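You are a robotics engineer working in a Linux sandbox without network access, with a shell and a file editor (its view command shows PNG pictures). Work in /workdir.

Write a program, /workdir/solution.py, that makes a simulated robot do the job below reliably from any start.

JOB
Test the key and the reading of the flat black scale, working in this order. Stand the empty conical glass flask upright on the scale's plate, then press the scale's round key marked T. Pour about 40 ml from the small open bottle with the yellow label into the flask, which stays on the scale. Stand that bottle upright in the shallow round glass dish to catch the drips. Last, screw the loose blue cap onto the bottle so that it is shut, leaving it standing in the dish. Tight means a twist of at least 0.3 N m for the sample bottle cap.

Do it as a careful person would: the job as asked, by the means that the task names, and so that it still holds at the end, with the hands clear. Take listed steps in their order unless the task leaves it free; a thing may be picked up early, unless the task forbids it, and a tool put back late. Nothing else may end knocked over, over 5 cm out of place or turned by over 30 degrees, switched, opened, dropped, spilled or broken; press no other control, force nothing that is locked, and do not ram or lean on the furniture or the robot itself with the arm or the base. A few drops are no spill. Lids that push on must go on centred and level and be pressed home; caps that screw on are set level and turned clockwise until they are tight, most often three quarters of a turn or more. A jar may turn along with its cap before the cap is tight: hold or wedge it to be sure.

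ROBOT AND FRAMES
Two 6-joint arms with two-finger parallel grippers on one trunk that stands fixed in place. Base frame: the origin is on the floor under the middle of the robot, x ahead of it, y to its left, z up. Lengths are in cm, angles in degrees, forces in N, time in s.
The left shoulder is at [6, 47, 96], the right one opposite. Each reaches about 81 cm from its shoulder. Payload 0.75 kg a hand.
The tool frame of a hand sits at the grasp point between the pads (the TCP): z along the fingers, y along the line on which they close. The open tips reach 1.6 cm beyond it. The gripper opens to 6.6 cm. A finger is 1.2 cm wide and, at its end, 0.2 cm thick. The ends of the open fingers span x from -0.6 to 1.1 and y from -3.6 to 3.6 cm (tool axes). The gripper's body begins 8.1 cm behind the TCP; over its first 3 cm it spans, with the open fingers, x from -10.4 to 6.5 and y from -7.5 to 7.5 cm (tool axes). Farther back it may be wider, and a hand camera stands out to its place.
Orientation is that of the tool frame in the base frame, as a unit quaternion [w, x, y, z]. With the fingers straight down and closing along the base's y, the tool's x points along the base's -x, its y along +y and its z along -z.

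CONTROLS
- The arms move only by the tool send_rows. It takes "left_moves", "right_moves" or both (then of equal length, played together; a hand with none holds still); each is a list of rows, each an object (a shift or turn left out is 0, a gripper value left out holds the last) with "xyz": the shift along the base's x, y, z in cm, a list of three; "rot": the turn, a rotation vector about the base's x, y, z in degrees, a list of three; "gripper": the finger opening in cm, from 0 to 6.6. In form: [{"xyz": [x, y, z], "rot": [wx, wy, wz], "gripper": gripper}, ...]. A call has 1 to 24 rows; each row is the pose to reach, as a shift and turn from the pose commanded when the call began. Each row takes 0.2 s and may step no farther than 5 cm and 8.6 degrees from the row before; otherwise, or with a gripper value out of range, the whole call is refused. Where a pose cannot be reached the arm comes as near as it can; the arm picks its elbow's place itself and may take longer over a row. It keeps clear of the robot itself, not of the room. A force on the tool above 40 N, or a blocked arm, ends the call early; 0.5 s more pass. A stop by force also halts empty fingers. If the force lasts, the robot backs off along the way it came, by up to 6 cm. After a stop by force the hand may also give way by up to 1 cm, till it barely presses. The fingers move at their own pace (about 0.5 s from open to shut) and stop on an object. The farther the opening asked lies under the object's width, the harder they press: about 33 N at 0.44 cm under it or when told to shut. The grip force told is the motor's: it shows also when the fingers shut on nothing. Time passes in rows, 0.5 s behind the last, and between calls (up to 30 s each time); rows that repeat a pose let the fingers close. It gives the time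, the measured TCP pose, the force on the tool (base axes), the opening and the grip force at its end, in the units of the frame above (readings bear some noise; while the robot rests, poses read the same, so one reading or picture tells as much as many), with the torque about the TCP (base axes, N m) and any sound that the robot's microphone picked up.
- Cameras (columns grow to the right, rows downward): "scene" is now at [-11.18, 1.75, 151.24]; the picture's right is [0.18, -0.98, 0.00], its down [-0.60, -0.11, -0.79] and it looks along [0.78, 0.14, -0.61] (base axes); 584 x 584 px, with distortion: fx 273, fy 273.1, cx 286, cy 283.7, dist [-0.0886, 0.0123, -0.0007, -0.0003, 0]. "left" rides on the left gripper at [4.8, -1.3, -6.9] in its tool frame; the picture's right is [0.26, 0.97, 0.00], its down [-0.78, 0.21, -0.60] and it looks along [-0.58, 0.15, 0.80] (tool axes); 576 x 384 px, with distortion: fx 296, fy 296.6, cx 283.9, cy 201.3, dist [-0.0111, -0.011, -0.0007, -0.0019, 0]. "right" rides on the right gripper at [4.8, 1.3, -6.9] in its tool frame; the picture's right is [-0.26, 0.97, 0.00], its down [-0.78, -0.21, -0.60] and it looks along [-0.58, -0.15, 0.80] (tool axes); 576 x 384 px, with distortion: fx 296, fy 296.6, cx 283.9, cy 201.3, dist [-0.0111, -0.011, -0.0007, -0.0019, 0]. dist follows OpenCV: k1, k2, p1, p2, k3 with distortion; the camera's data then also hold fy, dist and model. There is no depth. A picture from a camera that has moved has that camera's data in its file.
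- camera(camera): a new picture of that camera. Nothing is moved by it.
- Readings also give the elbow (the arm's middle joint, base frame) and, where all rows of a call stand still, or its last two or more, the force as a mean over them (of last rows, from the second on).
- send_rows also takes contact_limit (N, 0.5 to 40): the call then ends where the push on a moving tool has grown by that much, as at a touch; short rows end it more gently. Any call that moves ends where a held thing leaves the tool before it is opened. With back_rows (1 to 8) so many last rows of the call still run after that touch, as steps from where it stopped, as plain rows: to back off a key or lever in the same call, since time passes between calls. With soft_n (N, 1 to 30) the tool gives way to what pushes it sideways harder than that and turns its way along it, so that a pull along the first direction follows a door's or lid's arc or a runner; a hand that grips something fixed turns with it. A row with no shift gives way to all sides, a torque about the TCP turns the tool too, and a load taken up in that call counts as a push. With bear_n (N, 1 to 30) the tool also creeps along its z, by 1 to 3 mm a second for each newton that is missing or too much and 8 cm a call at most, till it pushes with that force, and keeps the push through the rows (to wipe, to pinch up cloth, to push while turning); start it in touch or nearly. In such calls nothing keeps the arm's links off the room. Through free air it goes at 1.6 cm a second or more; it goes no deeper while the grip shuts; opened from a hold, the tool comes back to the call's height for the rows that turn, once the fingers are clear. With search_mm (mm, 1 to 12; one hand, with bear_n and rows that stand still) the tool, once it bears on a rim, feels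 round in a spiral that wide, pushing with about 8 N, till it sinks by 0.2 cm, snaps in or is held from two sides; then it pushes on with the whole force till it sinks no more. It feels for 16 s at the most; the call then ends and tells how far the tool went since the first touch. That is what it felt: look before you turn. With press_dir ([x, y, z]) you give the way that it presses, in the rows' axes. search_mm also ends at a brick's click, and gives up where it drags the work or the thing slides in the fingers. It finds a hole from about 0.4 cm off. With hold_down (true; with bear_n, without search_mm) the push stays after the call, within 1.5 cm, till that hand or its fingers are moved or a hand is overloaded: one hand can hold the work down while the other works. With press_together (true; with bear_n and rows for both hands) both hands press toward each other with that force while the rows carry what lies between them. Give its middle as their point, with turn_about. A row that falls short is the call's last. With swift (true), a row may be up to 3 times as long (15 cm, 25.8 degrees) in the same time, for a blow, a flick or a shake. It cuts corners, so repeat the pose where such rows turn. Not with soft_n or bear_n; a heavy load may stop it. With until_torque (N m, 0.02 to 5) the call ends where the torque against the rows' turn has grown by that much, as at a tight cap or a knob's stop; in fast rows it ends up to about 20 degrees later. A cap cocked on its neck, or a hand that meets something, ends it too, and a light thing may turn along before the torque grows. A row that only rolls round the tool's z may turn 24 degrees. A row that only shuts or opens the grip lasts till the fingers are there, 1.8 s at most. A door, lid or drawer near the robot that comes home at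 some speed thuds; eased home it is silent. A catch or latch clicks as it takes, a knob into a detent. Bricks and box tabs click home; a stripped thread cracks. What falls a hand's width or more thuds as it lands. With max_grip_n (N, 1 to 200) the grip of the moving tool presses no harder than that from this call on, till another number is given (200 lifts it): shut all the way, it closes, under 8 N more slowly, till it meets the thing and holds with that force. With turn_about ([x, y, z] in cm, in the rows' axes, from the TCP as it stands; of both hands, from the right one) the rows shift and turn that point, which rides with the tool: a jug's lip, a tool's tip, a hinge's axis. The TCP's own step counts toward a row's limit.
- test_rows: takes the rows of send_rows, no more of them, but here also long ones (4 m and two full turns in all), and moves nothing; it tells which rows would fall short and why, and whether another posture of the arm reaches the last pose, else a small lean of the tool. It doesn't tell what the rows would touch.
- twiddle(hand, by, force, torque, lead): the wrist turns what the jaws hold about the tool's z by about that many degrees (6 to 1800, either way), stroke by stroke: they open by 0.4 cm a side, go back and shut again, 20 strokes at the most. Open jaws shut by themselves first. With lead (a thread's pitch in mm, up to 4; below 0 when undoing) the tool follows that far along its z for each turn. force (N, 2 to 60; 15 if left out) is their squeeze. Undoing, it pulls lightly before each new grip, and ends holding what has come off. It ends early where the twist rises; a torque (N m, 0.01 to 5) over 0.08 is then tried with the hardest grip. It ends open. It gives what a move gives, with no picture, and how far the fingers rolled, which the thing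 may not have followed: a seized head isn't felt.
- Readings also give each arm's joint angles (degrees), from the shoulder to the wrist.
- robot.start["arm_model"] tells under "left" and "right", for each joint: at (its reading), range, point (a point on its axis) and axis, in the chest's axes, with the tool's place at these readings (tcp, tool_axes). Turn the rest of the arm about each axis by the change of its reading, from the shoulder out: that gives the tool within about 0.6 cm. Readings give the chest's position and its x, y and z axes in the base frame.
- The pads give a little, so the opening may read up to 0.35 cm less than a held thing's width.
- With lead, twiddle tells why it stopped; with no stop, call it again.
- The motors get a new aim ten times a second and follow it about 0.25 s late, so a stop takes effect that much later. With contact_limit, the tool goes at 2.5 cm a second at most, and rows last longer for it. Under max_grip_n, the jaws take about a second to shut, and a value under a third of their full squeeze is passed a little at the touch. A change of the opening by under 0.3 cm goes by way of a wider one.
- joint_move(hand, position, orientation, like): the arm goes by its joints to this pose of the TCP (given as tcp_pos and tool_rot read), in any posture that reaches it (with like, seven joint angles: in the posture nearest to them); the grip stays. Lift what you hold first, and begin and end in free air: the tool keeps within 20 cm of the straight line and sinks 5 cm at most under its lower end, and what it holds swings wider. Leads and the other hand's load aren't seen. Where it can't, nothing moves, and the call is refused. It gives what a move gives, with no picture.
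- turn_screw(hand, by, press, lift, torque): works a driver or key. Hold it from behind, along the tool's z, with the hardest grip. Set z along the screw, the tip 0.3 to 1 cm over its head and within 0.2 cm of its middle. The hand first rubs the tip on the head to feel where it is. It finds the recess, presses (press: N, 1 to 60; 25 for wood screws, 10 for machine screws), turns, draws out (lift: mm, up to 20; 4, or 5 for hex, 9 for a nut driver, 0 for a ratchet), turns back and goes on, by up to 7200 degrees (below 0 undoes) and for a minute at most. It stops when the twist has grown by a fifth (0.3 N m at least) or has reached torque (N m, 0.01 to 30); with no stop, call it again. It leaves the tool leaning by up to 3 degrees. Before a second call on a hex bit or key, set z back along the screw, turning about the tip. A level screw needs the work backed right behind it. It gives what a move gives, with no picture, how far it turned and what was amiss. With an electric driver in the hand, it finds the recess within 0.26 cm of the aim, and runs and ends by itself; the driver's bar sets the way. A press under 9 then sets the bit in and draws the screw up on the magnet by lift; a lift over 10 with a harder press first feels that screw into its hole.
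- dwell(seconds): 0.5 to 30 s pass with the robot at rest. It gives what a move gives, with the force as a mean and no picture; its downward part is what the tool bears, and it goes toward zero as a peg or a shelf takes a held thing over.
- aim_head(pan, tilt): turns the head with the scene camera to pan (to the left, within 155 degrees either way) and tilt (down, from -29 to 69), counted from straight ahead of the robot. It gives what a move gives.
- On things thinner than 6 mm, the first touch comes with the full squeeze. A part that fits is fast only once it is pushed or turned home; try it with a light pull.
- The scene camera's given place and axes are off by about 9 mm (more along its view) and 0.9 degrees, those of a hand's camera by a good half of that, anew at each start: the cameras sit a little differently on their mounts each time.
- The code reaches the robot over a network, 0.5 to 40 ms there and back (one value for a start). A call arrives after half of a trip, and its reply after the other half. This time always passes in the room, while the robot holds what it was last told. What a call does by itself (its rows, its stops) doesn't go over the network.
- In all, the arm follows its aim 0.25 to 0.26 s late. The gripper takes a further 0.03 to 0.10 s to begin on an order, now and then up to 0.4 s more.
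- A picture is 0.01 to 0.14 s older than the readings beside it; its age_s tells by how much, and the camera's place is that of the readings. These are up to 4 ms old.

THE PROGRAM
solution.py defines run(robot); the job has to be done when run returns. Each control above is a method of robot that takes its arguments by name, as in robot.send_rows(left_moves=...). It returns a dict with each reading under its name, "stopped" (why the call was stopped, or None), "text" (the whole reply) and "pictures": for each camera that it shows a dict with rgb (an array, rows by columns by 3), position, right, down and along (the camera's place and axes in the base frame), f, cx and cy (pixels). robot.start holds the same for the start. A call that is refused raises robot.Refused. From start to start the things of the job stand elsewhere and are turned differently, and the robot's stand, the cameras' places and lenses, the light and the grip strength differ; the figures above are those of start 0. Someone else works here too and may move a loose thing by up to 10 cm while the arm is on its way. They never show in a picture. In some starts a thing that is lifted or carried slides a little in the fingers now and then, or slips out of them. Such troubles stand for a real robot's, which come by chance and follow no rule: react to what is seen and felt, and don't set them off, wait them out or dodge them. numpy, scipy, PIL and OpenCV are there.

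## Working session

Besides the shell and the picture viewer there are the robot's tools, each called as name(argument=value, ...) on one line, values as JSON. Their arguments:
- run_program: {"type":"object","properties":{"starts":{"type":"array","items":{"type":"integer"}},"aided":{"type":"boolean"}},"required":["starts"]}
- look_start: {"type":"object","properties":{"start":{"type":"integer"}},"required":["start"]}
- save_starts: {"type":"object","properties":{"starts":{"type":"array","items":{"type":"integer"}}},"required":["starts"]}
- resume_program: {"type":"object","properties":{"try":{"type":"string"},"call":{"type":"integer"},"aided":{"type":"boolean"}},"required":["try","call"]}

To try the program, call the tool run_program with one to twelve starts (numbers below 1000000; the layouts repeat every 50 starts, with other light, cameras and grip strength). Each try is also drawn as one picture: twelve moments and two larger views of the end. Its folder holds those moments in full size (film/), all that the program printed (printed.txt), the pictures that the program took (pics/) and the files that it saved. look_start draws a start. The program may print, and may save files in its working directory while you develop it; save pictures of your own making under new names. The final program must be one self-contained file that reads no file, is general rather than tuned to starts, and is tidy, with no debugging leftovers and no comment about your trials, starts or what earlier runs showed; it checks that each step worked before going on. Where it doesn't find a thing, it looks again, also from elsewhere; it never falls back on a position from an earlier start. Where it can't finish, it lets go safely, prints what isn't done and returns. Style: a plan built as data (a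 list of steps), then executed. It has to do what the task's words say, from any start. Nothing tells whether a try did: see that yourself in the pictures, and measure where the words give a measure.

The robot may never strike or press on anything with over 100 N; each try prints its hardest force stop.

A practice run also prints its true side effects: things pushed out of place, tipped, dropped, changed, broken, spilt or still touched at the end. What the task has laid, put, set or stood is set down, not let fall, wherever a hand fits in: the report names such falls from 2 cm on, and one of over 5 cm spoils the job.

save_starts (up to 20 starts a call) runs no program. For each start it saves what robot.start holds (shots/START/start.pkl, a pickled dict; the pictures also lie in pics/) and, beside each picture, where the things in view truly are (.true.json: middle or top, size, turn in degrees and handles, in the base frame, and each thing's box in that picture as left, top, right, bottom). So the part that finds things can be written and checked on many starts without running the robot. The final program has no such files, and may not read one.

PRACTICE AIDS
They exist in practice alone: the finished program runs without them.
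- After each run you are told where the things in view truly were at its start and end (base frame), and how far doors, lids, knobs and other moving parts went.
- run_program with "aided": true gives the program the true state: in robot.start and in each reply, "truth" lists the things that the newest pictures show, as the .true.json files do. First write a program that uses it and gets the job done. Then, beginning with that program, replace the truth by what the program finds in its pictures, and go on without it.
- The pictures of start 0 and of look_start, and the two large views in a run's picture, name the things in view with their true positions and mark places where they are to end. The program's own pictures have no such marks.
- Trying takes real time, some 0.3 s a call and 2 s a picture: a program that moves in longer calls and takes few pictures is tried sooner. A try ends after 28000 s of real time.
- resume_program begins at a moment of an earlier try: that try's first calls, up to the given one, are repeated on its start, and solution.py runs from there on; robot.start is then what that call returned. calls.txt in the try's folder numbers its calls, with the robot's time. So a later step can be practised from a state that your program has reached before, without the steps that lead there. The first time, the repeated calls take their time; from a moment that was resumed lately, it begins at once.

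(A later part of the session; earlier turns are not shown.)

```bash
cd /workdir; cp -r src src_v6; cat src/a_head.py src/b_geom.py src/c_view.py src/d_things.py
```

```text
"""Weigh about 40 ml of a sample into a flask, stand the bottle in its dish and cap it.

Lengths are in cm and angles in degrees. Places are given in the bench frame: its origin lies on
the table under the middle of the scale, x points from the display to the scale's back, z is up.
Each arm learns where it stands in that frame from its own camera's pictures of the scale.
"""
from contextlib import suppress
from copy import copy
from dataclasses import dataclass
from itertools import product

import cv2
import numpy as np
from scipy.ndimage import gaussian_filter1d, map_coordinates
from scipy.optimize import least_squares
from scipy.spatial.distance import cdist
from scipy.spatial.transform import Rotation

def note(*a,**k): pass

# ---------------------------------------------------------------- geometry

UP = np.array([0.0, 0.0, 1.0])


class Trouble(Exception):
    """A step did not work out this time."""


def rotation(vector):
    return Rotation.from_rotvec(np.array(vector, float), degrees=True).as_matrix()


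def rotation_vector(matrix):
    return Rotation.from_matrix(matrix).as_rotvec(degrees=True)


def about_x(angle):
    return rotation([angle, 0, 0])


def about_y(angle):
    return rotation([0, angle, 0])


def about_z(angle):
    return rotation([0, 0, angle])


def norm(vectors):
    return np.linalg.norm(vectors, axis=-1)


def unit(vectors):
    return vectors / (norm(vectors)[..., None] + 1e-9)


def level(vectors):
    return vectors * np.array([1.0, 1.0, 0.0])


def at_height(point, height):
    return level(point) + height * UP


def heading(vector):
    return np.degrees(np.arctan2(vector[1], vector[0]))


def tilt_of(axis):
    return np.degrees(np.arccos(np.clip(axis[2], -1, 1)))


def span(half, step):
    return np.arange(-half, half + step / 2, step)


def lattice(*axes):
    """All combinations of the given values, one to a row."""
    return np.stack(np.meshgrid(*axes, indexing="ij"), -1).reshape(-1, len(axes)).astype(float)


UPPER_ARM = np.array([5.955, 0.0, 30.0])
FOREARM = 30.0
WRIST_TO_TCP = 19.98
JOINT_RANGE = np.array([[-170, -100, 25, -165, 7, -168], [170, 68, 172, 165, 120, 168]])


def chain(q):
    """The tool's place and axes, and each joint's place and axis, counted from the shoulder."""
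    waist = about_z(q[0])
    upper = waist @ about_y(q[1])
    lower = upper @ about_y(q[2] - 90) @ about_x(q[3])
    tool = lower @ about_y(q[4] + 90) @ about_z(q[5])
    elbow = upper @ UPPER_ARM
    wrist = elbow + FOREARM * lower[:, 0]
    pivots = np.array([np.zeros(3), np.zeros(3), elbow, wrist, wrist, wrist])
    axes = np.array([UP, waist[:, 1], waist[:, 1], lower[:, 0], lower[:, 1], tool[:, 2]])
    return wrist + WRIST_TO_TCP * tool[:, 2], tool, pivots, axes


def tool_axes(azimuth, pitch, roll=0.0):
    """Fingers toward the azimuth, pitched down from level, then rolled about themselves."""
    return about_z(azimuth) @ about_y(pitch + 90) @ about_z(roll)


def inverse(tcp, tool):
    """Joint angles for a tool pose counted from the shoulder, or None if it is out of reach."""
    wrist = tcp - WRIST_TO_TCP * tool[:, 2]
    upper, set_back = norm(UPPER_ARM), np.degrees(np.arctan2(UPPER_ARM[0], UPPER_ARM[2]))
    cosine = (wrist @ wrist - upper**2 - FOREARM**2) / (2 * upper * FOREARM)
    if abs(cosine) > 1:
        return None
    bend = np.arccos(cosine)
    lift = np.degrees(np.arctan2(FOREARM * np.sin(bend), upper + FOREARM * cosine))
    arm = heading(wrist), tilt_of(unit(wrist)) - lift - set_back, np.degrees(bend) + set_back
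    rest = (about_z(arm[0]) @ about_y(arm[1] + arm[2] - 90)).T @ tool
    twist = np.degrees(np.arctan2(rest[1, 2], -rest[2, 2]))
    rest = about_x(-twist) @ rest
    pitch, roll = np.arctan2(-rest[2, 2], rest[0, 2]), np.arctan2(rest[1, 0], rest[1, 1])
    q = np.array([*arm, twist, np.degrees(pitch), np.degrees(roll)])
    return q if (JOINT_RANGE[0] <= q).all() and (q <= JOINT_RANGE[1]).all() else None


def ease(q):
    """How far a posture is from being awkward: 0 if it is, 2 or more if it is an easy one.

    The wrist is kept bent: when it is nearly straight, the hand strays from where it is read.
    """
    far = norm(level(chain(q)[2][3]))
    return min(far / 6, (q[2] - 38) / 8, (q[4] - 13) / 3.5, *(JOINT_RANGE[1] - abs(q))[3:] / [10, 3, 5])

# ---------------------------------------------------------------- pictures

TABLE_HEIGHT = 90.0
TABLE_FRONT, TABLE_BACK = -21.0, 9.5
SCALE_HALF = np.array([11.0, 8.47])
SCALE_TOP, SCALE_RIM = 1.8, 1.7
PAN = np.array([1.8, 0.0, SCALE_TOP])
DISPLAY = np.array([-8.6, 0.0, 1.85])
DISPLAY_HALF = np.array([1.2, 3.0])
KEY = np.array([-8.6, -5.5, 2.1])
GLOW = 0.24  # pixels by which a bright area spreads into a dark one


class View:
    """A picture with its camera's place and axes, and a mask of what the fingers leave free."""

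    def __init__(self, picture):
        self.rgb = np.asarray(picture["rgb"], np.float32)
        self.grey = self.rgb.mean(2)
        self.free = np.ones(self.grey.shape, np.uint8)
        self.focal = np.array([picture["f"], picture["fy"]])
        self.centre = np.array([picture["cx"], picture["cy"]])
        self.distortion = picture["dist"][:4]
        self.place = np.array(picture["position"], float)
        axes = np.c_[picture["right"], picture["down"], picture["along"]]
        self.axes = Rotation.from_matrix(axes).as_matrix()

    def moved(self, change):
        """The camera's pose after a shift and a turn (six numbers, or rows of six)."""
        return self.place + change[..., :3], rotation(change[..., 3:]) @ self.axes

    def pixels(self, points, pose=None):
        place, axes = pose or (self.place, self.axes)
        seen = (points - place[..., None, :]) @ axes
        depth = np.maximum(seen[..., 2], 0.3)
        x, y = seen[..., 0] / depth, seen[..., 1] / depth
        k1, k2, p1, p2 = self.distortion
        r2 = np.minimum(x * x + y * y, 3)
        gain = 1 + r2 * (k1 + k2 * r2) + 2 * (p1 * y + p2 * x)
        return np.stack([x * gain + p2 * r2, y * gain + p1 * r2], -1) * self.focal + self.centre

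    def hide(self, points):
        """Mask what lies behind the body that the points span."""
        corners = cv2.convexHull(self.pixels(points).clip(-2000, 2000).astype(np.int32))
        cv2.fillConvexPoly(self.free, corners, 0)
        cv2.polylines(self.free, [corners], True, 0, 9)

    def flat(self, xs, ys, height):
        """The picture redrawn on a level plane, with x down the rows and y along them."""
        pixels = self.pixels(lattice(xs, ys, [height]))
        return sample(self.grey, pixels).reshape(len(xs), len(ys))


def sample(image, pixels, order=1):
    return map_coordinates(image, [pixels[..., 1], pixels[..., 0]], order=order)


def across(tangents):
    return unit(tangents[..., ::-1] * [-1, 1])


def edge(start, end, count, bright):
    """Points of a straight edge, each with a neighbour along it and one on its bright side."""
    points = np.linspace(start, end, count)
    along = unit(points[-1] - points[0])
    return np.stack([points, points + 0.05 * along, points + 0.05 * np.array(bright)])


def scale_edges(eye):
    """Edges of the display, the table's back and the plate, less those seen against its shadow."""
    (x, _, z), (deep, wide), (long, broad) = DISPLAY, DISPLAY_HALF, SCALE_HALF
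    edges = []
    if eye[0] > -long - 3:
        edges.append(edge([-long, -6, SCALE_RIM], [-long, 6, SCALE_RIM], 16, [-1, 0, 0]))
    for s in (1, -1):
        edges += [edge([x + s * deep, -2.6, z], [x + s * deep, 2.6, z], 12, [-s, 0, 0]),
                  edge([x - 0.8, s * wide, z], [x + 0.8, s * wide, z], 8, [0, -s, 0]),
                  edge([TABLE_BACK, s * 13, 0], [TABLE_BACK, s * 38, 0], 16, [-1, 0, 0])]
        if s * eye[1] < broad + 3:
            edges.append(edge([-8.5, s * broad, SCALE_RIM], [6, s * broad, SCALE_RIM], 24, [0, s, 0]))
    return np.concatenate(edges, 1)


FINGER_LINES = np.array([
    [[-0.155, -0.03, 1.58], [-2.83, 0.69, -6.0]],
    [[0.805, 0.22, 1.58], [2.37, 3.36, -6.0]],
    [[-0.155, -0.03, 1.58], [0.805, -0.025, 1.58]],
])
FINGER_HULL = np.vstack([*FINGER_LINES, [[-2.8, 3.4, -6], [2.4, 0.7, -5], [3.3, 2.5, -5.2]]])


def on_finger(points, side, opening):
    """Tool coordinates of points that are counted from a finger's inner face."""
    return (np.array(points) + [0, opening / 2, 0]) * [1, side, 1]


def finger_edges(opening):
    """The outline of both fingers in the tool frame, as the hand's own camera sees it."""
    edges = []
    for side in (1, -1):
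        (a, b), (c, d), (e, f) = on_finger(FINGER_LINES, side, opening)
        edges += [edge(a + 0.03 * (b - a), a + 0.55 * (b - a), 20, [-1, 0, 0]),
                  edge(c + 0.03 * (d - c), c + 0.4 * (d - c), 20, [1, 0, 0]),
                  edge(e + 0.2 * (f - e), e + 0.8 * (f - e), 8, [0, 0, 1])]
    return np.concatenate(edges, 1)


def edge_normals(view, edges):
    at, ahead, bright = view.pixels(edges)
    normals = across(ahead - at)
    return at, normals * np.sign(((bright - at) * normals).sum(1))[:, None]


def trace_edges(view, edges, reach):
    """Near each edge point, the pixel where the picture steps most steeply from dark to bright."""
    at, normals = edge_normals(view, edges)
    steps = span(reach + 2, 0.25)
    lines = at[:, None] + normals[:, None] * steps[:, None]
    grey = np.mean([sample(view.grey, lines + k * across(normals)[:, None]) for k in (-1, 0, 1)], 0)
    slopes = 4 * gaussian_filter1d(grey, 3, axis=1, order=1)[:, 8:-8]
    clear = sample(view.free, lines, 0).all(1) & (slopes.max(1) > 8)
    return at + normals * (steps[slopes.argmax(1) + 8, None] + GLOW), normals, clear


def align(view, edges, guesses, leeway):
    """Move the view's camera till the edges fit its picture. Gives the pose's covariance or None."""
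    normals = 4 * edge_normals(view, edges)[1]
    at = view.pixels(edges[0], view.moved(guesses))
    step = sample(view.grey, at + normals, 0) - sample(view.grey, at - normals, 0)
    shown = sample(view.free, at + normals, 0) * sample(view.free, at - normals, 0)
    best = guesses[(np.clip(step, -60, 60) * shown).sum(1).argmax()]
    view.place, view.axes = view.moved(best)
    for reach in (10, 6, 3, 2):
        found, normals, clear = trace_edges(view, edges, reach)

        def misfit(change):
            gaps = (view.pixels(edges[0], view.moved(change)) - found) * normals
            return np.r_[gaps[clear].sum(1), 0.3 * (best + change) / leeway]

        fit = least_squares(misfit, np.zeros(6), loss="cauchy", f_scale=max(0.4, reach / 5))
        view.place, view.axes = view.moved(fit.x)
        best = best + fit.x
    fitting = (abs(fit.fun[:-6]) < 0.7).sum()
    if fitting < max(45, 0.7 * clear.sum()):
        return None
    return 0.5**2 * np.linalg.inv(fit.jac.T @ fit.jac + np.diag((0.3 / leeway) ** 2))


def find_bench(view):
    """Origin and heading of the bench frame from the head camera's picture, or None."""
    xs, ys = np.arange(10, 100, 0.4), np.arange(-55, 55, 0.4)
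    above = np.log(view.flat(xs, ys, TABLE_HEIGHT + SCALE_TOP) + 20)
    patch = span(14, 0.4)
    matches = []
    for yaw in span(30, 1.5):
        points = (lattice(patch, patch, [0]) @ about_z(yaw))[:, :2]
        dark = (abs(points) < SCALE_HALF).all(1) | (points[:, 0] > TABLE_BACK - 1.5)
        bright = ~dark | (abs(points - DISPLAY[:2]) < DISPLAY_HALF).all(1)
        pattern = bright.reshape(len(patch), -1).astype(np.float32)
        _, score, _, (j, i) = cv2.minMaxLoc(cv2.matchTemplate(above, pattern, cv2.TM_CCOEFF_NORMED))
        matches.append((score, xs[i] + 14, ys[j] + 14, yaw))
    score, x, y, yaw = max(matches)
    return (np.array([x, y, TABLE_HEIGHT]), yaw) if score > 0.75 else None

# ---------------------------------------------------------------- round things


@dataclass(frozen=True)
class Shape:
    """A round thing by the lines that it shows, with heights counted from its foot."""

    name: str
    radius: float
    top_radius: float
    height: float
    weight: float
    walls: tuple  # straight stretches of its profile: radius and height at either end, points
    rings: tuple  # radius, height, how far round it shows from the front, points
    blue: bool = False

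    def outline(self, feet, eye):
        """Points of its lines and their directions when it stands upright at each of the places."""
        feet = feet[:, None]
        front = level(eye - feet)
        above, away, front = (eye - feet)[..., 2:], norm(front)[..., None], unit(front)
        side = np.cross(UP, front)
        points, directions = [], []
        for (r0, z0, r1, z1, count), sign in product(self.walls, (1, -1)):
            r, z = np.linspace([r0], [r1], count), np.linspace([z0], [z1], count)
            slope = (r1 - r0) / (z1 - z0)
            angle = sign * np.arccos(np.clip((r + slope * (above - z)) / away, -1, 1))
            spoke = np.cos(angle) * front + np.sin(angle) * side
            points.append(feet + r * spoke + z * UP)
            directions.append(slope * spoke + UP)
        for r, z, arc, count in self.rings:
            angle = np.radians(np.linspace([-arc], [arc], 2 * count + 1)[1::2])
            points.append(feet + r * (np.cos(angle) * front + np.sin(angle) * side) + z * UP)
            directions.append(np.cos(angle) * side - np.sin(angle) * front)
        return np.concatenate(points, 1), np.concatenate(directions, 1)

    def face(self, foot, axis, eye):
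        """Points on the side of it that faces the eye."""
        profile = sorted([(wall[i + 1], wall[i]) for wall in self.walls for i in (0, 2)]
                         + [(z, abs(r)) for r, z, *_ in self.rings])
        heights = np.arange(-0.1, self.height + 0.2, 0.1)[:, None, None]
        spokes = rotation(np.outer(span(70, 10), axis)) @ unit(np.cross(axis, np.cross(eye - foot, axis)))
        return (foot + heights * axis + np.interp(heights, *zip(*profile)) * spokes).reshape(-1, 3)

    def hull(self, foot, axis):
        """Points on its surface."""
        side = unit(np.cross(axis, [0, 1, 0]))
        spokes = rotation(np.outer(np.arange(0, 360, 20), axis)) @ side
        sections = np.linspace([self.radius, 0], [self.top_radius, self.height], 4)
        return np.concatenate([foot + r * spokes + z * axis for r, z in sections])

    def gaps(self, foot, points):
        """How far the points are from it when it stands upright."""
        heights = points[:, 2] - foot[2]
        radii = np.interp(heights, [0, 0.7 * self.height], [self.radius, self.top_radius])
        return np.maximum(norm(level(points - foot)) - radii, heights - self.height)


FLASK = Shape("flask", 4.2, 2.0, 14.5, 1.2, walls=((4.05, 0.9, 1.8, 9.9, 14), (1.65, 11, 1.65, 13.2, 5)),
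              rings=((1.8, 14.4, 180, 24), (4.2, 0.1, 100, 20)))
BOTTLE = Shape("bottle", 2.8, 2.4, 9.35, 1.7, walls=((2.8, 0.6, 2.8, 4.8, 9), (2.1, 7.7, 2.1, 8.9, 4)),
               rings=((1.95, 9.35, 180, 24), (2.28, 6.8, 100, 16), (2.72, 0.2, 90, 14)))
DISH = Shape("dish", 3.8, 3.8, 1.5, 0.3, walls=(), rings=((3.7, 1.45, 180, 48), (3.7, 0.1, 70, 10)))


def with_cap(name, radius, weight, z):
    """A thing that is known by the blue cap, whose lower edge is z above its foot."""
    return Shape(name, radius, 2.6, z + 2.5, weight, walls=((2.58, z + 0.2, 2.58, z + 1.9, 5),),
                 rings=((-2.45, z + 2.4, 80, 20), (2.6, z, 80, 20)), blue=True)


CAP_SEAT = 7.65  # height of the cap's lower edge where the thread takes it
CAP = with_cap("cap", 2.6, 0.1, 0.0)
CAPPED = with_cap("capped bottle", 2.8, 0.7, CAP_SEAT)
SHUT = with_cap("shut bottle", 2.8, 0.7, CAP_SEAT - 0.3)


def line_field(view, blue, blur):
    """At each pixel a complex number: twice the angle of the line there, and how plain it is (to 1)."""
    rgb = np.log(cv2.GaussianBlur(view.rgb, (0, 0), 0.7) + 40)
    image = rgb[..., 2] - rgb[..., :2].mean(2) if blue else rgb.mean(2)
    dx, dy = cv2.Scharr(image, -1, 1, 0) / 32, cv2.Scharr(image, -1, 0, 1) / 32
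    xx, yy, xy = (cv2.GaussianBlur(part, (0, 0), blur) for part in (dx * dx, dy * dy, dx * dy))
    return (yy - xx - 2j * xy) / (xx + yy + (0.06 if blue else 0.015) * np.sqrt(xx + yy) + 1e-9)


class Finder:
    """Scores poses of a shape by how well its outline lies on the lines in some views."""

    def __init__(self, shape, views, blur=0.8):
        self.shape, self.views = shape, views
        self.fields = [line_field(view, shape.blue, blur) for view in views]

    def scores(self, feet, order=1):
        total, count = 0.0, 12.0
        for view, field in zip(self.views, self.fields):
            points, directions = self.shape.outline(feet, view.place)
            at = view.pixels(points)
            along = unit(view.pixels(points + 0.02 * directions) - at) @ [1, -1j]
            shown = sample(view.free, at, 0)
            total = total + ((sample(field, at, order) * along**2).real * shown).sum(1)
            count = count + shown.sum(1)
        return total / np.sqrt(count * (12 + len(self.views) * shown.shape[1]))


def locate(shape, views, places):
    """The foot of the upright shape that fits best at or near one of the places, and its score."""
    rough = Finder(shape, views, 1.6).scores(places, order=0)
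    near = lattice(span(0.2, 0.2), span(0.2, 0.2), [0])
    feet = (places[np.argsort(-rough)[:40], None] + near).reshape(-1, 3)
    finder = Finder(shape, views)
    feet = feet[finder.scores(feet).argmax()] + lattice(span(0.2, 0.04), span(0.2, 0.04), [0])
    scores = finder.scores(feet)
    return feet[scores.argmax()], scores.max()
```

```bash
cd /workdir; cat src/e_arm.py
```

```text
# ---------------------------------------------------------------- arms

OPEN, EMPTY = 6.6, 2.0  # the widest opening, and the one under which the fingers hold nothing
PAD = np.array([0.2, 0.0, 0.6])  # the middle between the pads, in the tool frame
TIP = np.array([0.3, 0.0, 1.6])
SLIDE_COST = (0.02, 0.15, 0.008)  # likeness that a slide along a held thing, across it or a pivot has to gain
SOFTNESS = np.array([0.25, 0.39, 0.21, 0.8, 0.8, 1.5])  # degrees that a joint trails per N m
# How far off an arm's figures may be: shoulder's place, joint readings, camera's place and turn.
MODEL_LEEWAY = np.repeat([3, 0.15, 2, 0.5, 2.5, 0.5, 0.4], [2, 1, 1, 2, 3, 3, 3])
STRETCHED = 56  # the elbow's reading below which the arm is near full stretch
POSE_SCATTER = np.repeat([0.07, 0.15], 3)
SIGHT_LINE = unit(np.array([-0.38, -0.13, 0.92]))  # passes between the right hand's open fingers
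SIDE_SIGHT = unit(np.array([-0.11, -0.55, 0.82]))  # passes beside what the right hand holds
HAND_BODY = np.concatenate([
    lattice([-2.7, 0, 2.7], span(7.5, 1.5), [-8.1, -10.5]),  # rail
    lattice([4.7, 6.5], span(3, 1.5), [-8.1, -9.5]),  # camera
    lattice(span(2.2, 2.2), span(2, 2), [-1.2, 1.2]) @ about_y(-25) + [-9, 0, -11.8],  # box opposite the camera
    lattice([-3.5, 0, 3.5], [-3, 0, 3], [-12, -15, -18, -21, -23]),  # motor and wrist
])


class Load:
    """A held thing, with its foot and axis in the tool frame and its picture from when it was gripped."""

    def __init__(self, shape, foot, axis, view):
        self.shape, self.foot, self.axis = shape, foot, axis
        self.as_gripped = foot, axis, view

    @property
    def pitch(self):
        """The hand's pitch at which the thing is upright."""
        return np.degrees(np.arctan2(-self.axis[2], -self.axis[0]))

    def follow(self, view):
        """See in a new picture how it lies by now. Gives how far it has slid and pivoted."""
        foot, axis, first = self.as_gripped
        points, best = self.shape.face(foot, axis, first.place), np.zeros(3)
        points = points[sample(first.free, first.pixels(points), 0) > 0]
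        for blur, marks, moves in ((2.5, points[::2], lattice(span(2.7, 0.15), [0], span(30, 3))),
                                   (1.2, points, lattice(span(0.25, 0.05), span(0.4, 0.1), span(4, 1)))):
            before = sample(line_field(first, self.shape.blue, blur), first.pixels(marks))
            moves = moves + best
            turns = rotation(np.outer(moves[:, 2], [0, 1, 0]))
            axes = turns @ axis
            shifts = PAD - turns @ PAD + moves[:, :1] * axes + moves[:, 1:2] * np.cross(axes, [0, 1, 0])
            pixels = view.pixels(marks @ turns.transpose(0, 2, 1) + shifts[:, None])
            now = sample(line_field(view, self.shape.blue, blur) * view.free, pixels, 0)
            likeness = (now @ before.conj()).real / (abs(before) ** 2).sum()
            index = np.argmax(likeness - abs(moves) @ SLIDE_COST)
            best = moves[index]
        self.foot, self.axis = turns[index] @ foot + shifts[index], axes[index]
        note("  fit", self.shape.name, float(likeness[index]), best)
        return norm(best[:2]), abs(best[2])


class Link:
    """The robot together with its latest readings."""

    def __init__(self, robot):
        self.robot = robot
        self.readings = robot.start

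    def call(self, control, **arguments):
        try:
            reply = getattr(self.robot, control)(**arguments)
        except self.robot.Refused as refusal:
            raise Trouble(f"{control} was refused: {refusal}") from refusal
        if "clock" in reply:
            self.readings = reply
        return reply

    def view(self, camera):
        return View(self.call("camera", camera=camera)["pictures"][camera])


class Arm:
    """One arm with its camera, in the bench frame. A posture is six joint angles as they are read."""

    def __init__(self, link, hand, origin, yaw):
        self.link, self.hand = link, hand
        self.side = 1 if hand == "left" else -1
        self.held = None
        self.drag = np.ones(6)
        tcp, tool = self.read_pose()
        view = View(link.robot.start["pictures"][hand])
        self.mount = (view.place - tcp) @ tool, tool.T @ view.axes
        shoulder = link.robot.start["arm_model"][hand]["point"][1]
        self.shoulder = np.add(shoulder, link.readings["chest position"])
        self.nominal = np.r_[(self.shoulder - origin) @ about_z(yaw), -yaw, np.zeros(11)]
        self.model = self.nominal.copy()
        self.sightings = {}

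    def read(self, name):
        return np.array(self.link.readings[f"{self.hand}_{name}"])

    def read_pose(self):
        return self.read("tcp_pos"), Rotation.from_quat(np.roll(self.read("tool_rot"), -1)).as_matrix()

    def joints(self):
        """The present posture, sharpened by the finer reading of the TCP."""
        signs = [-1, 1, 1, -1, 1, -1] if self.hand == "left" else 1
        q = np.delete(self.read("joint angles"), 2) * signs
        tcp, _, pivots, axes = chain(q)
        miss = self.read("tcp_pos") - self.shoulder - tcp
        return q + np.degrees(miss @ np.linalg.pinv(np.cross(axes, tcp - pivots), 0.08))

    def pose(self, q=None, model=None):
        model = self.model if model is None else model
        tcp, tool = chain((self.joints() if q is None else q) + model[3:9])[:2]
        return model[:3] + tcp, tool

    def camera_on(self, tcp, tool, model):
        return tcp + tool @ (self.mount[0] + model[9:12]), tool @ rotation(model[12:]) @ self.mount[1]

    def yaw(self):
        """How far the fingers point out of the arm's plane."""
        return heading(self.pose()[1][:, 2]) - self.joints()[0] - self.model[3]

    def outward(self, point):
        return unit(level(point - self.model[:3]))

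    def solve(self, tcp, tool):
        q = inverse(tcp - self.model[:3], tool)
        if q is None:
            raise Trouble(f"a place is out of the {self.hand} arm's reach")
        return q - self.model[3:9]

    def drawn_in(self, tcp, tool):
        """The posture for a pose, moved toward the shoulder or away from it till it is an easy one."""
        wrist = tcp - WRIST_TO_TCP * tool[:, 2] - self.model[:3]
        far = norm(level(wrist))
        easy = np.clip(far, 10, np.sqrt(max(54**2 - wrist[2] ** 2, 10**2)))
        return self.solve(tcp + (easy - far) * unit(level(wrist)), tool)

    def posture(self, point, pitch, yaw=0.0, roll=0.0, offset=(0, 0, 0), easy=False):
        """The posture that brings the tool's offset to the point; yaw counts from the arm's plane."""
        aside = tool_axes(yaw, pitch, roll)[1] @ (offset + WRIST_TO_TCP * UP)
        way = level(point - self.model[:3])
        azimuth = heading(way) - np.degrees(np.arcsin(np.clip(aside / norm(way), -1, 1)))
        tool = tool_axes(azimuth + yaw, pitch, roll)
        return (self.drawn_in if easy else self.solve)(point - tool @ offset, tool)

    def shifted(self, q, back=0.0, up=0.0):
        """The posture with the hand drawn back along its fingers and lifted."""
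        tcp, tool = self.pose(q)
        return self.solve(tcp - back * tool[:, 2] + up * UP, tool)

    @staticmethod
    def sunk(q, depth):
        """The posture with the hand lowered by the shoulder alone, which keeps it best on its line."""
        return q + [0, np.degrees(depth / norm(level(chain(q)[0]))), 0, 0, 0, 0]

    def way_out(self, q):
        """Postures that take the open fingers off a thing: upward if they point down, else backward."""
        return [self.sunk(q, -3.5)] if self.pose(q)[1][2, 2] < -0.82 else [self.shifted(q, 4), self.shifted(q, 8)]

    def raised(self, q, height):
        """The posture with the hand lifted to a height; by the shoulder alone if the wrist would straighten."""
        tcp, tool = self.pose(q)
        rise = max(height - tcp[2], 0)
        with suppress(Trouble):
            lifted = self.drawn_in(tcp + rise * UP, tool)
            if lifted[4] > 13:
                return lifted
        return self.sunk(q, -rise)

    def upright(self, foot, yaw=0.0):
        """The posture in which the held thing stands upright at that place."""
        return self.posture(foot, self.held.pitch, yaw, 0, self.held.foot)

    def holds(self, shape):
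        return self.held is not None and self.held.shape is shape

    def load_pose(self, q=None):
        tcp, tool = self.pose(q)
        return tcp + tool @ self.held.foot, tool @ self.held.axis

    def friction(self, q):
        """The middle and the half width of the band of motor torques within which each joint sticks."""
        tcp, _, pivots, axes = chain(q)
        far = norm(level(pivots[3]))
        weight = np.cross(axes, tcp - pivots) @ UP * (-self.held.shape.weight / 100 if self.held else 0)
        return (weight + [0, 0.0225 * far - 0.15, 0.2, 0, 0, 0],
                self.drag * [0.3, 1.0 + 0.042 * far, 2, 0.09, 0.37, 0.07])

    def torques(self):
        _, _, pivots, axes = chain(self.joints())
        at_rest = f"{self.hand}_mean force" in self.link.readings and not self.link.readings["stopped"]
        force = self.read("mean force" if at_rest else "wrist_force")
        return np.r_[np.cross(axes[:3], pivots[3] - pivots[:3]) @ force / 100, axes[3:] @ self.read("torque")]

    @staticmethod
    def aim(q, torques):
        """The command under which the soft joints stand at q while the motors read these torques."""
        sag = norm(level(chain(q)[0])) * np.array([0, 0.016, 0.008, 0, 0, 0])
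        return q - sag - SOFTNESS * torques

    def send(self, rows):
        return self.link.call("send_rows", **{f"{self.hand}_moves": rows})

    def play(self, postures):
        """One call that takes the joints through postures, one to a row, leading each joint by its friction."""
        last = self.joints()
        moving = abs(postures - last).max(0) > 0.06
        aims = [self.aim(last, self.torques())]
        for q in postures:
            drive, last = np.sign(q - last) * moving, q
            if postures[-1, 2] < STRETCHED:
                drive[1:3] += 0.5 * drive[2:0:-1] * (drive[1:3] == 0)
            middle, half = self.friction(q)
            aim = self.aim(q, middle - drive * half)
            aims += list(np.linspace(aims[-1], aim, int(effort(aims[-1], aim) / 2) + 2)[1:])
        poses = [chain(aim)[:2] for aim in (aims + aims[-1:] * 2)[:25]]
        return self.send([{"xyz": (tcp - poses[0][0]).tolist(), "rot": rotation_vector(tool @ poses[0][1].T).tolist()}
                          for tcp, tool in poses[1:]])

    def glide(self, goal, speed=1.0):
        """One call that eases the joints to a posture."""
        start = self.joints()
        phases = np.linspace(0, np.pi, min(int(effort(start, goal) / speed + 2.6), 20))[1:]
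        return self.play(start + np.outer(0.5 - 0.5 * np.cos(phases), goal - start))

    def move(self, goal, speed=1.0, exact=False):
        """Go to a posture; if exact, take out what friction has left over."""
        start = self.joints()
        stages = list(np.linspace(0, 1, int(effort(start, goal) / speed / 17) + 2)[1:])
        step = 7 if self.held else 3  # of the elbow near full stretch; the hand hops by 0.7 cm a degree
        stages += [(bend - start[2]) / (goal[2] - start[2]) for bend in range(STRETCHED + 2, 30, -step)
                   if min(start[2], goal[2]) + 0.3 * step < bend < max(start[2], goal[2]) - 1]
        for share in sorted(stages):
            self.advance(start + share * (goal - start), speed)
        for trim in range(7 * exact):
            here, there = chain(self.joints())[0], chain(goal)[0]
            turns = np.array([heading(there) - heading(here), tilt_of(unit(there)) - tilt_of(unit(here))])
            turns *= np.radians(abs(turns)) * norm(here) > [0.1 + 0.02 * trim, 0.13 + 0.06 * trim]
            if trim < 2 and abs(norm(there) - norm(here)) > 0.15:
                self.advance(goal, speed)
            elif turns.any():
                self.advance(self.joints() + np.pad(turns, (0, 4)), speed)

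    def advance(self, goal, speed):
        """Near full stretch, shoulder and elbow take turns: their joint friction would read as a collision."""
        way = goal - self.joints()
        in_turns = min(goal[2], goal[2] - way[2]) < STRETCHED and way[1] * way[2] < -0.004
        speed = min(speed, 0.55) if in_turns else speed
        shoulder, elbow = np.eye(6, dtype=bool)[1:3]
        turns = (shoulder, ~shoulder) if way[1] < 0 else (~shoulder, ~elbow)
        for moving in turns if in_turns else [True]:
            stop = self.glide(np.where(moving, goal, self.joints()), speed)["stopped"]
            if stop:
                raise Trouble(f"the {self.hand} arm {stop}")
        shortfall = (goal - self.joints()) * np.sign(way) / (SOFTNESS * self.friction(goal)[1])
        self.drag = np.clip(self.drag + 0.3 * shortfall.clip(-0.3, 0.3) * (abs(way) > 0.15), 0.5, 1.6)

    def grip(self, opening):
        self.send([{"gripper": opening}, {}, {}])
        return float(self.read("opening"))

    def fingers(self):
        return [on_finger(FINGER_HULL, side, float(self.read("opening"))) for side in (1, -1)]

    def load(self):
        return [self.held.shape.hull(self.held.foot, self.held.axis)] if self.held else []

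    def body(self, q=None, loaded=True):
        """Points on the hand and on what it holds."""
        tcp, tool = self.pose(q)
        fingers = [np.linspace(corners[0], corners, 6).reshape(-1, 3) for corners in self.fingers()]
        return tcp + np.concatenate([HAND_BODY, *fingers, *(self.load() if loaded else ())]) @ tool.T

    def placed(self, view, tcp, tool, load=()):
        """The hand's view with its camera on a tool pose, and the fingers and the load masked."""
        view = copy(view)
        view.place, view.axes = self.camera_on(tcp, tool, self.model)
        view.free = np.ones_like(view.free)
        for part in (*self.fingers(), *load):
            view.hide(tcp + part @ tool.T)
        return view

    def look(self):
        return self.placed(self.link.view(self.hand), *self.pose(), self.load())

    def look_at_load(self):
        """The hand's view in the tool frame."""
        return self.placed(self.link.view(self.hand), np.zeros(3), np.eye(3))

    def follow_load(self):
        """Allow for a slide of the held thing in the fingers. Gives whether the grip is still a good one."""
        held = self.held
        if self.read("opening") < EMPTY:
            raise Trouble(f"the {held.shape.name} has slipped out")
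        if held.shape is FLASK:  # it hangs by its neck and is carried high enough for any slide
            return True
        if held.shape is BOTTLE and self.read("opening") < 4.8:  # the fingers are on its shoulder or neck
            held.foot = PAD - np.interp(self.read("opening"), [4.1, 4.5], [8.7, 6.8]) * held.axis
            return False
        slide, pivot = held.follow(self.look_at_load())
        return slide + pivot / 10 < (0.9 if held.shape is CAP else 1.2)

    def viewpoint(self, target, height, pitch, yaw=0.0, roll=0.0):
        """A posture with the TCP at that height from which the target shows between the fingers."""
        sight = (SIDE_SIGHT if self.held else SIGHT_LINE) * [1, -self.side, 1]
        rise = tool_axes(0, pitch, roll)[2]
        distance = (target[2] - height - rise @ self.mount[0]) / (rise @ sight)
        return self.posture(target, pitch, yaw, roll, self.mount[0] + distance * sight, easy=True)

    def learn(self, q, view, covariance):
        """Refit the arm's model with one more sighting: of the scale from q, or of the fingers."""
        if covariance is None:
            return
        scatter = POSE_SCATTER * ([0.4, 0.4, 0.4, 1, 1, 1] if q is None else 1)
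        weight = np.linalg.inv(np.linalg.cholesky(covariance + np.diag(scatter**2)))
        self.sightings[str(q)] = q, view.place, view.axes, weight

        def misfit(model):
            gaps = [(model - self.nominal) / MODEL_LEEWAY]
            for q, seen_place, seen_axes, weight in self.sightings.values():
                hand = (np.zeros(3), np.eye(3)) if q is None else self.pose(q, model)
                place, axes = self.camera_on(*hand, model)
                gaps.append(weight @ np.r_[place - seen_place, rotation_vector(axes @ seen_axes.T)])
            return np.concatenate(gaps)

        self.model = least_squares(misfit, self.model, loss="soft_l1", f_scale=2, ftol=1e-4).x


def effort(start, goal):
    """How many rows a move between two postures takes at the usual pace."""
    (tcp0, tool0), (tcp1, tool1) = chain(start)[:2], chain(goal)[:2]
    turn = max(norm(rotation_vector(tool1 @ tool0.T)), *abs(goal - start) * [1, 1, 1, 0.7, 1, 0.7])
    return max(norm(tcp1 - tcp0) / 2.2, turn / 4)
```

```bash
cd /workdir; cat src/f_skills.py
```

```text
# ---------------------------------------------------------------- handling

TRAVEL_HEIGHT = 22.0
HOOD_POST, HOOD_FLOOR = np.array([1.5, 41.0]), 14.0  # corner of the post, front of the things in the hood
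DISH_FLOOR = 0.4
YAWS = {FLASK: (0, 20, 26, -20), BOTTLE: (-24, 24, -40, 40), CAP: (0, -30, 30, -60, 60, -90, 90)}
# Pitch and yaw of the hand, and the height at which it grips, in the order of preference.
GRASPS = {
    FLASK: list(product((42, 32, 22, 14), YAWS[FLASK], (12.0,))),
    BOTTLE: list(product((30, 32), YAWS[BOTTLE], (3.0,))),
    CAP: list(product((90, 80, 70, 60, 50), YAWS[CAP], (1.45,))),
}
LIFTS = {FLASK: 4.7, BOTTLE: 3.5, CAP: 3.5}


class Bench:
    """The two arms and the things on the table, with the skills that the steps share."""

    def __init__(self, robot):
        self.link = Link(robot)
        self.arms = {}
        self.feet = {}
        self.dish_home = None
        self.extra_tilt = 0.0
        self.cap_turn = 0.0

    @property
    def left(self):
        return self.arms["left"]

    @property
    def right(self):
        return self.arms["right"]

    def stack(self, foot):
        """The things that stand at a place, in or on one another."""
        return [shape for shape, other in self.feet.items() if norm(level(other - foot)) < 2]

    def grounded(self, shape, places):
        """The places at the height of what lies below each: the table, the scale or the dish."""
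        places = level(places)
        if shape is not DISH and DISH in self.feet:
            places[norm(places - self.feet[DISH]) < 2.5, 2] = DISH_FLOOR
        places[(abs(places[:, :2]) < SCALE_HALF).all(1), 2] = SCALE_TOP
        return places

    def locate_near(self, shape, views, foot, reach):
        places = foot + lattice(span(reach, 0.5), span(reach, 0.5), [0])
        on_table = (places[:, 0] > min(TABLE_FRONT, foot[0] - 1)) & (places[:, 0] < max(HOOD_FLOOR, foot[0] + 1))
        return locate(shape, views, self.grounded(shape, places[on_table]))

    def room(self, arm, q, but=()):
        """The least distance from the hand in a posture to the furniture, the things and the other hand."""
        points = arm.body(q)
        over_scale = points[:len(HAND_BODY)] if "key" in but else points
        gaps = [np.maximum((abs(over_scale[:, :2]) - SCALE_HALF).max(1), over_scale[:, 2] - SCALE_TOP),
                HOOD_FLOOR + 0.3 * points[:, 2] - points[:, 0],
                (HOOD_POST - points[:, :2]).max(1)]
        gaps += [shape.gaps(foot, points) for shape, foot in self.feet.items()
                 if shape not in but and not arm.holds(shape)]
        gaps += [cdist(points, other.body()).min(1) - 0.1 for other in self.arms.values() if other is not arm]
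        return np.concatenate(gaps).min()

    def roomiest(self, arm, make, options, but=(), enough=2.0):
        """The first option whose postures leave enough room and reach, or else the one that leaves most."""
        rated = []
        for option in options:
            try:
                spare = [min(self.room(arm, q, but), ease(q)) for q in make(*option)]
            except Trouble:
                continue
            rated.append((min(spare), option))
            if min(spare) >= enough:
                break
        room, option = max(rated, key=lambda entry: entry[0], default=(0, None))
        if room < 2.6: note("room", arm.hand, np.array(option), room)
        if room < 0.3:
            raise Trouble(f"the {arm.hand} hand has no room or no reach there")
        return option

    def go(self, arm, goal, speed=1.0):
        """Move to a posture, over the top of the things if the straight way is too tight."""
        start = arm.joints()
        rooms = [self.room(arm, q) for q in np.linspace(start, goal, 16)]
        if min(rooms) < min(2.5, rooms[0], rooms[-1]) - 0.3:
            note("detour", min(rooms))
            for q in (start, goal):
                arm.move(arm.raised(q, TRAVEL_HEIGHT), speed)
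        arm.move(goal, speed)

    def park(self, arm):
        self.go(arm, arm.posture(np.array([-14, 32 * arm.side, TRAVEL_HEIGHT]), 70, easy=True))

    def look_at(self, arm, shape, foot):
        """A picture of the place from close by."""
        target = foot + shape.height / 2 * UP
        above, pitches = (14, (60, 45)) if arm.holds(BOTTLE) else (9 if arm.held else 6, (75, 60, 45))
        options = product(foot[2] + shape.height + above + np.array([0, 5, 10]), pitches, (0,), (0, 30))
        self.go(arm, arm.viewpoint(target, *self.roomiest(arm, lambda *o: [arm.viewpoint(target, *o)], options)))
        return arm.look()

    def sweep(self, arm):
        """Pictures of the arm's half of the table."""
        for y in (5, 14, 23, 32):
            self.go(arm, arm.viewpoint(np.array([-7, y * arm.side, 0]), TRAVEL_HEIGHT, 60 if arm.held else 85))
            yield arm.look()

    def spot(self, arm, shape, views):
        """Where the thing seems to be in pictures from afar, or None."""
        ys = np.arange(-10 if shape is CAP else 8, 45, 0.5) * arm.side
        places = lattice(np.arange(TABLE_FRONT, TABLE_BACK, 0.5), ys, [0])
        foot, score = locate(shape, views, self.grounded(shape, places))
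        return foot if score > 0.17 else None

    def guesses(self, arm, shape):
        yield self.feet.get(shape)
        for view in self.sweep(arm):
            yield self.spot(arm, shape, [view])

    def find(self, arm, shape):
        """Look at a thing from close by; if it is not where it was, search for it. Gives the view."""
        for guess in self.guesses(arm, shape):
            for _ in range(0 if guess is None else 3):
                view = self.look_at(arm, shape, guess)
                foot, score = self.locate_near(shape, [view], guess, 12)
                if norm(foot - guess) < 2 and score > (0.28 if shape is DISH else 0.35):
                    self.feet[shape] = foot
                    return view
                if norm(foot - guess) < 2 or score < 0.2:
                    break
                guess = foot
        raise Trouble(f"the {shape.name} is not to be seen")

    def in_place(self, shape, view):
        """Whether a new picture still shows the thing where it was found; a held cap hides much of it."""
        least = 0.37 if shape is FLASK else 0.19 if self.right.holds(CAP) else 0.26
        return self.locate_near(shape, [view], self.feet[shape], 0.5)[1] > least

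    def confirm(self, shape, view):
        if not self.in_place(shape, view):
            raise Trouble(f"the {shape.name} is no longer where it was seen")
        return view

    @staticmethod
    def approach(arm, foot, pitch, yaw, height):
        """Postures from one where the camera sees the thing to one that has the fingers round it."""
        final = arm.posture(foot + height * UP, pitch, yaw, offset=PAD)
        way = arm.way_out(final)[::-1]
        if len(way) > 1:
            standoff = arm.pose(way[0])[0]
            way.insert(0, arm.posture(at_height(standoff, max(standoff[2], 10)), 58, yaw, easy=True))
        return way + [final]

    def take(self, arm, shape, grasps, bound_for=()):
        """Find a standing thing and grip it in a way that also suits the places it is bound for."""
        arm.grip(OPEN)
        above = self.find(arm, shape)
        foot = self.feet[shape]

        def postures(pitch, yaw, height):
            later = [arm.posture(place + height * UP, pitch, yaw, offset=PAD) for place in bound_for]
            return self.approach(arm, foot, pitch, yaw, height) + later

        grasp = self.roomiest(arm, postures, grasps, self.stack(foot), 1.5)
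        self.go(arm, self.approach(arm, foot, *grasp)[0])
        near = self.confirm(shape, arm.look())
        foot = self.feet[shape] = self.locate_near(shape, [above, near], foot, 0.5)[0]
        *way, final = self.approach(arm, foot, *grasp)[-3:]
        for q in way:
            arm.move(q, 0.8)
        arm.move(final, 0.6, exact=True)
        height = arm.pose()[0][2]
        if not (2.6 if shape is FLASK else 4.6) < arm.grip(0) < 5.9:
            raise Trouble(f"the fingers did not close on the {shape.name}")
        tcp, tool = arm.pose()
        foot = foot + max(tcp[2] - height, 0) * UP  # the soft arm may creep up with it
        return Load(shape, (foot - tcp) @ tool * [1, 0, 1], unit(tool[2] * [1, 0, 1]), arm.look_at_load())

    def pick(self, arm, shape, *bound_for):
        if not arm.holds(shape):
            arm.held = self.take(arm, shape, GRASPS[shape], bound_for)
            arm.move(arm.shifted(arm.joints(), up=LIFTS[shape]), 0.5)
        self.check_grip(arm)

    def check_grip(self, arm):
        """Put the held thing back where it stood if it has slid too far in the fingers."""
        shape = arm.held.shape
        if not arm.follow_load():
            self.set_back(arm)
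            raise Trouble(f"the {shape.name} has slid in the fingers")

    def set_back(self, arm):
        foot = self.feet[arm.held.shape]
        self.set_down(arm, foot, np.clip(arm.load_pose()[0][2] - foot[2], 0.5, 3))

    def hover(self, arm, foot, height, way_in=lambda yaw: []):
        """Carry the held thing to that height over a place. Gives the hand's yaw there."""
        def postures(yaw):
            high, low = (arm.upright(foot + up * UP, yaw) for up in (height, 1.5))
            return high, *way_in(yaw), low, arm.way_out(low)[-1]

        yaw, = self.roomiest(arm, postures, product(YAWS[arm.held.shape]), self.stack(foot), 1.2)
        self.go(arm, arm.upright(foot + height * UP, yaw), speed=0.6)
        return yaw

    def set_down(self, arm, foot, height, leeway=3.0):
        """Lower the held thing from a height over a place, and let go if it stands within the leeway."""
        yaw = self.hover(arm, foot, height)
        arm.follow_load()
        above = arm.sunk(arm.upright(foot, yaw), -height)
        arm.move(above, 0.5, exact=True)
        if self.feel_down(arm, foot[2]) > leeway:
            arm.move(above, 0.5)
            raise Trouble(f"the {arm.held.shape.name} did not come to stand where it should")
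        self.release(arm)

    @staticmethod
    def feel_down(arm, floor):
        """Lower the held thing gently till it stays behind. Gives how far it then is above the floor."""
        start = arm.joints()
        height = gap = asked = arm.load_pose()[0][2] - floor
        while gap - asked < 0.8:
            asked = min(asked, gap) - 0.45
            if asked < -3:
                raise Trouble(f"the {arm.held.shape.name} has met nothing to stand on")
            arm.glide(arm.sunk(start, height - asked))
            gap = arm.load_pose()[0][2] - floor
        note("down", float(gap))
        return gap

    def release(self, arm):
        """Open the fingers and draw them back from what they held."""
        if arm.held:
            self.feet[arm.held.shape], = self.grounded(arm.held.shape, arm.load_pose()[0][None])
        arm.held = None
        arm.glide(arm.joints())
        arm.grip(OPEN)
        for q in arm.way_out(arm.joints()):
            arm.move(q, 0.6)

    def recover(self):
        """After a trouble, open and draw back each hand that has no hold of a load."""
        for arm in self.arms.values():
            if arm.read("opening") < (EMPTY if arm.held else OPEN - 0.3):
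                self.release(arm)

    def clear_hands(self):
        """Put down what the hands hold, each thing where it last stood, and move them out of the way."""
        for arm in self.arms.values():
            if arm.held:
                self.set_back(arm)
            self.park(arm)
```

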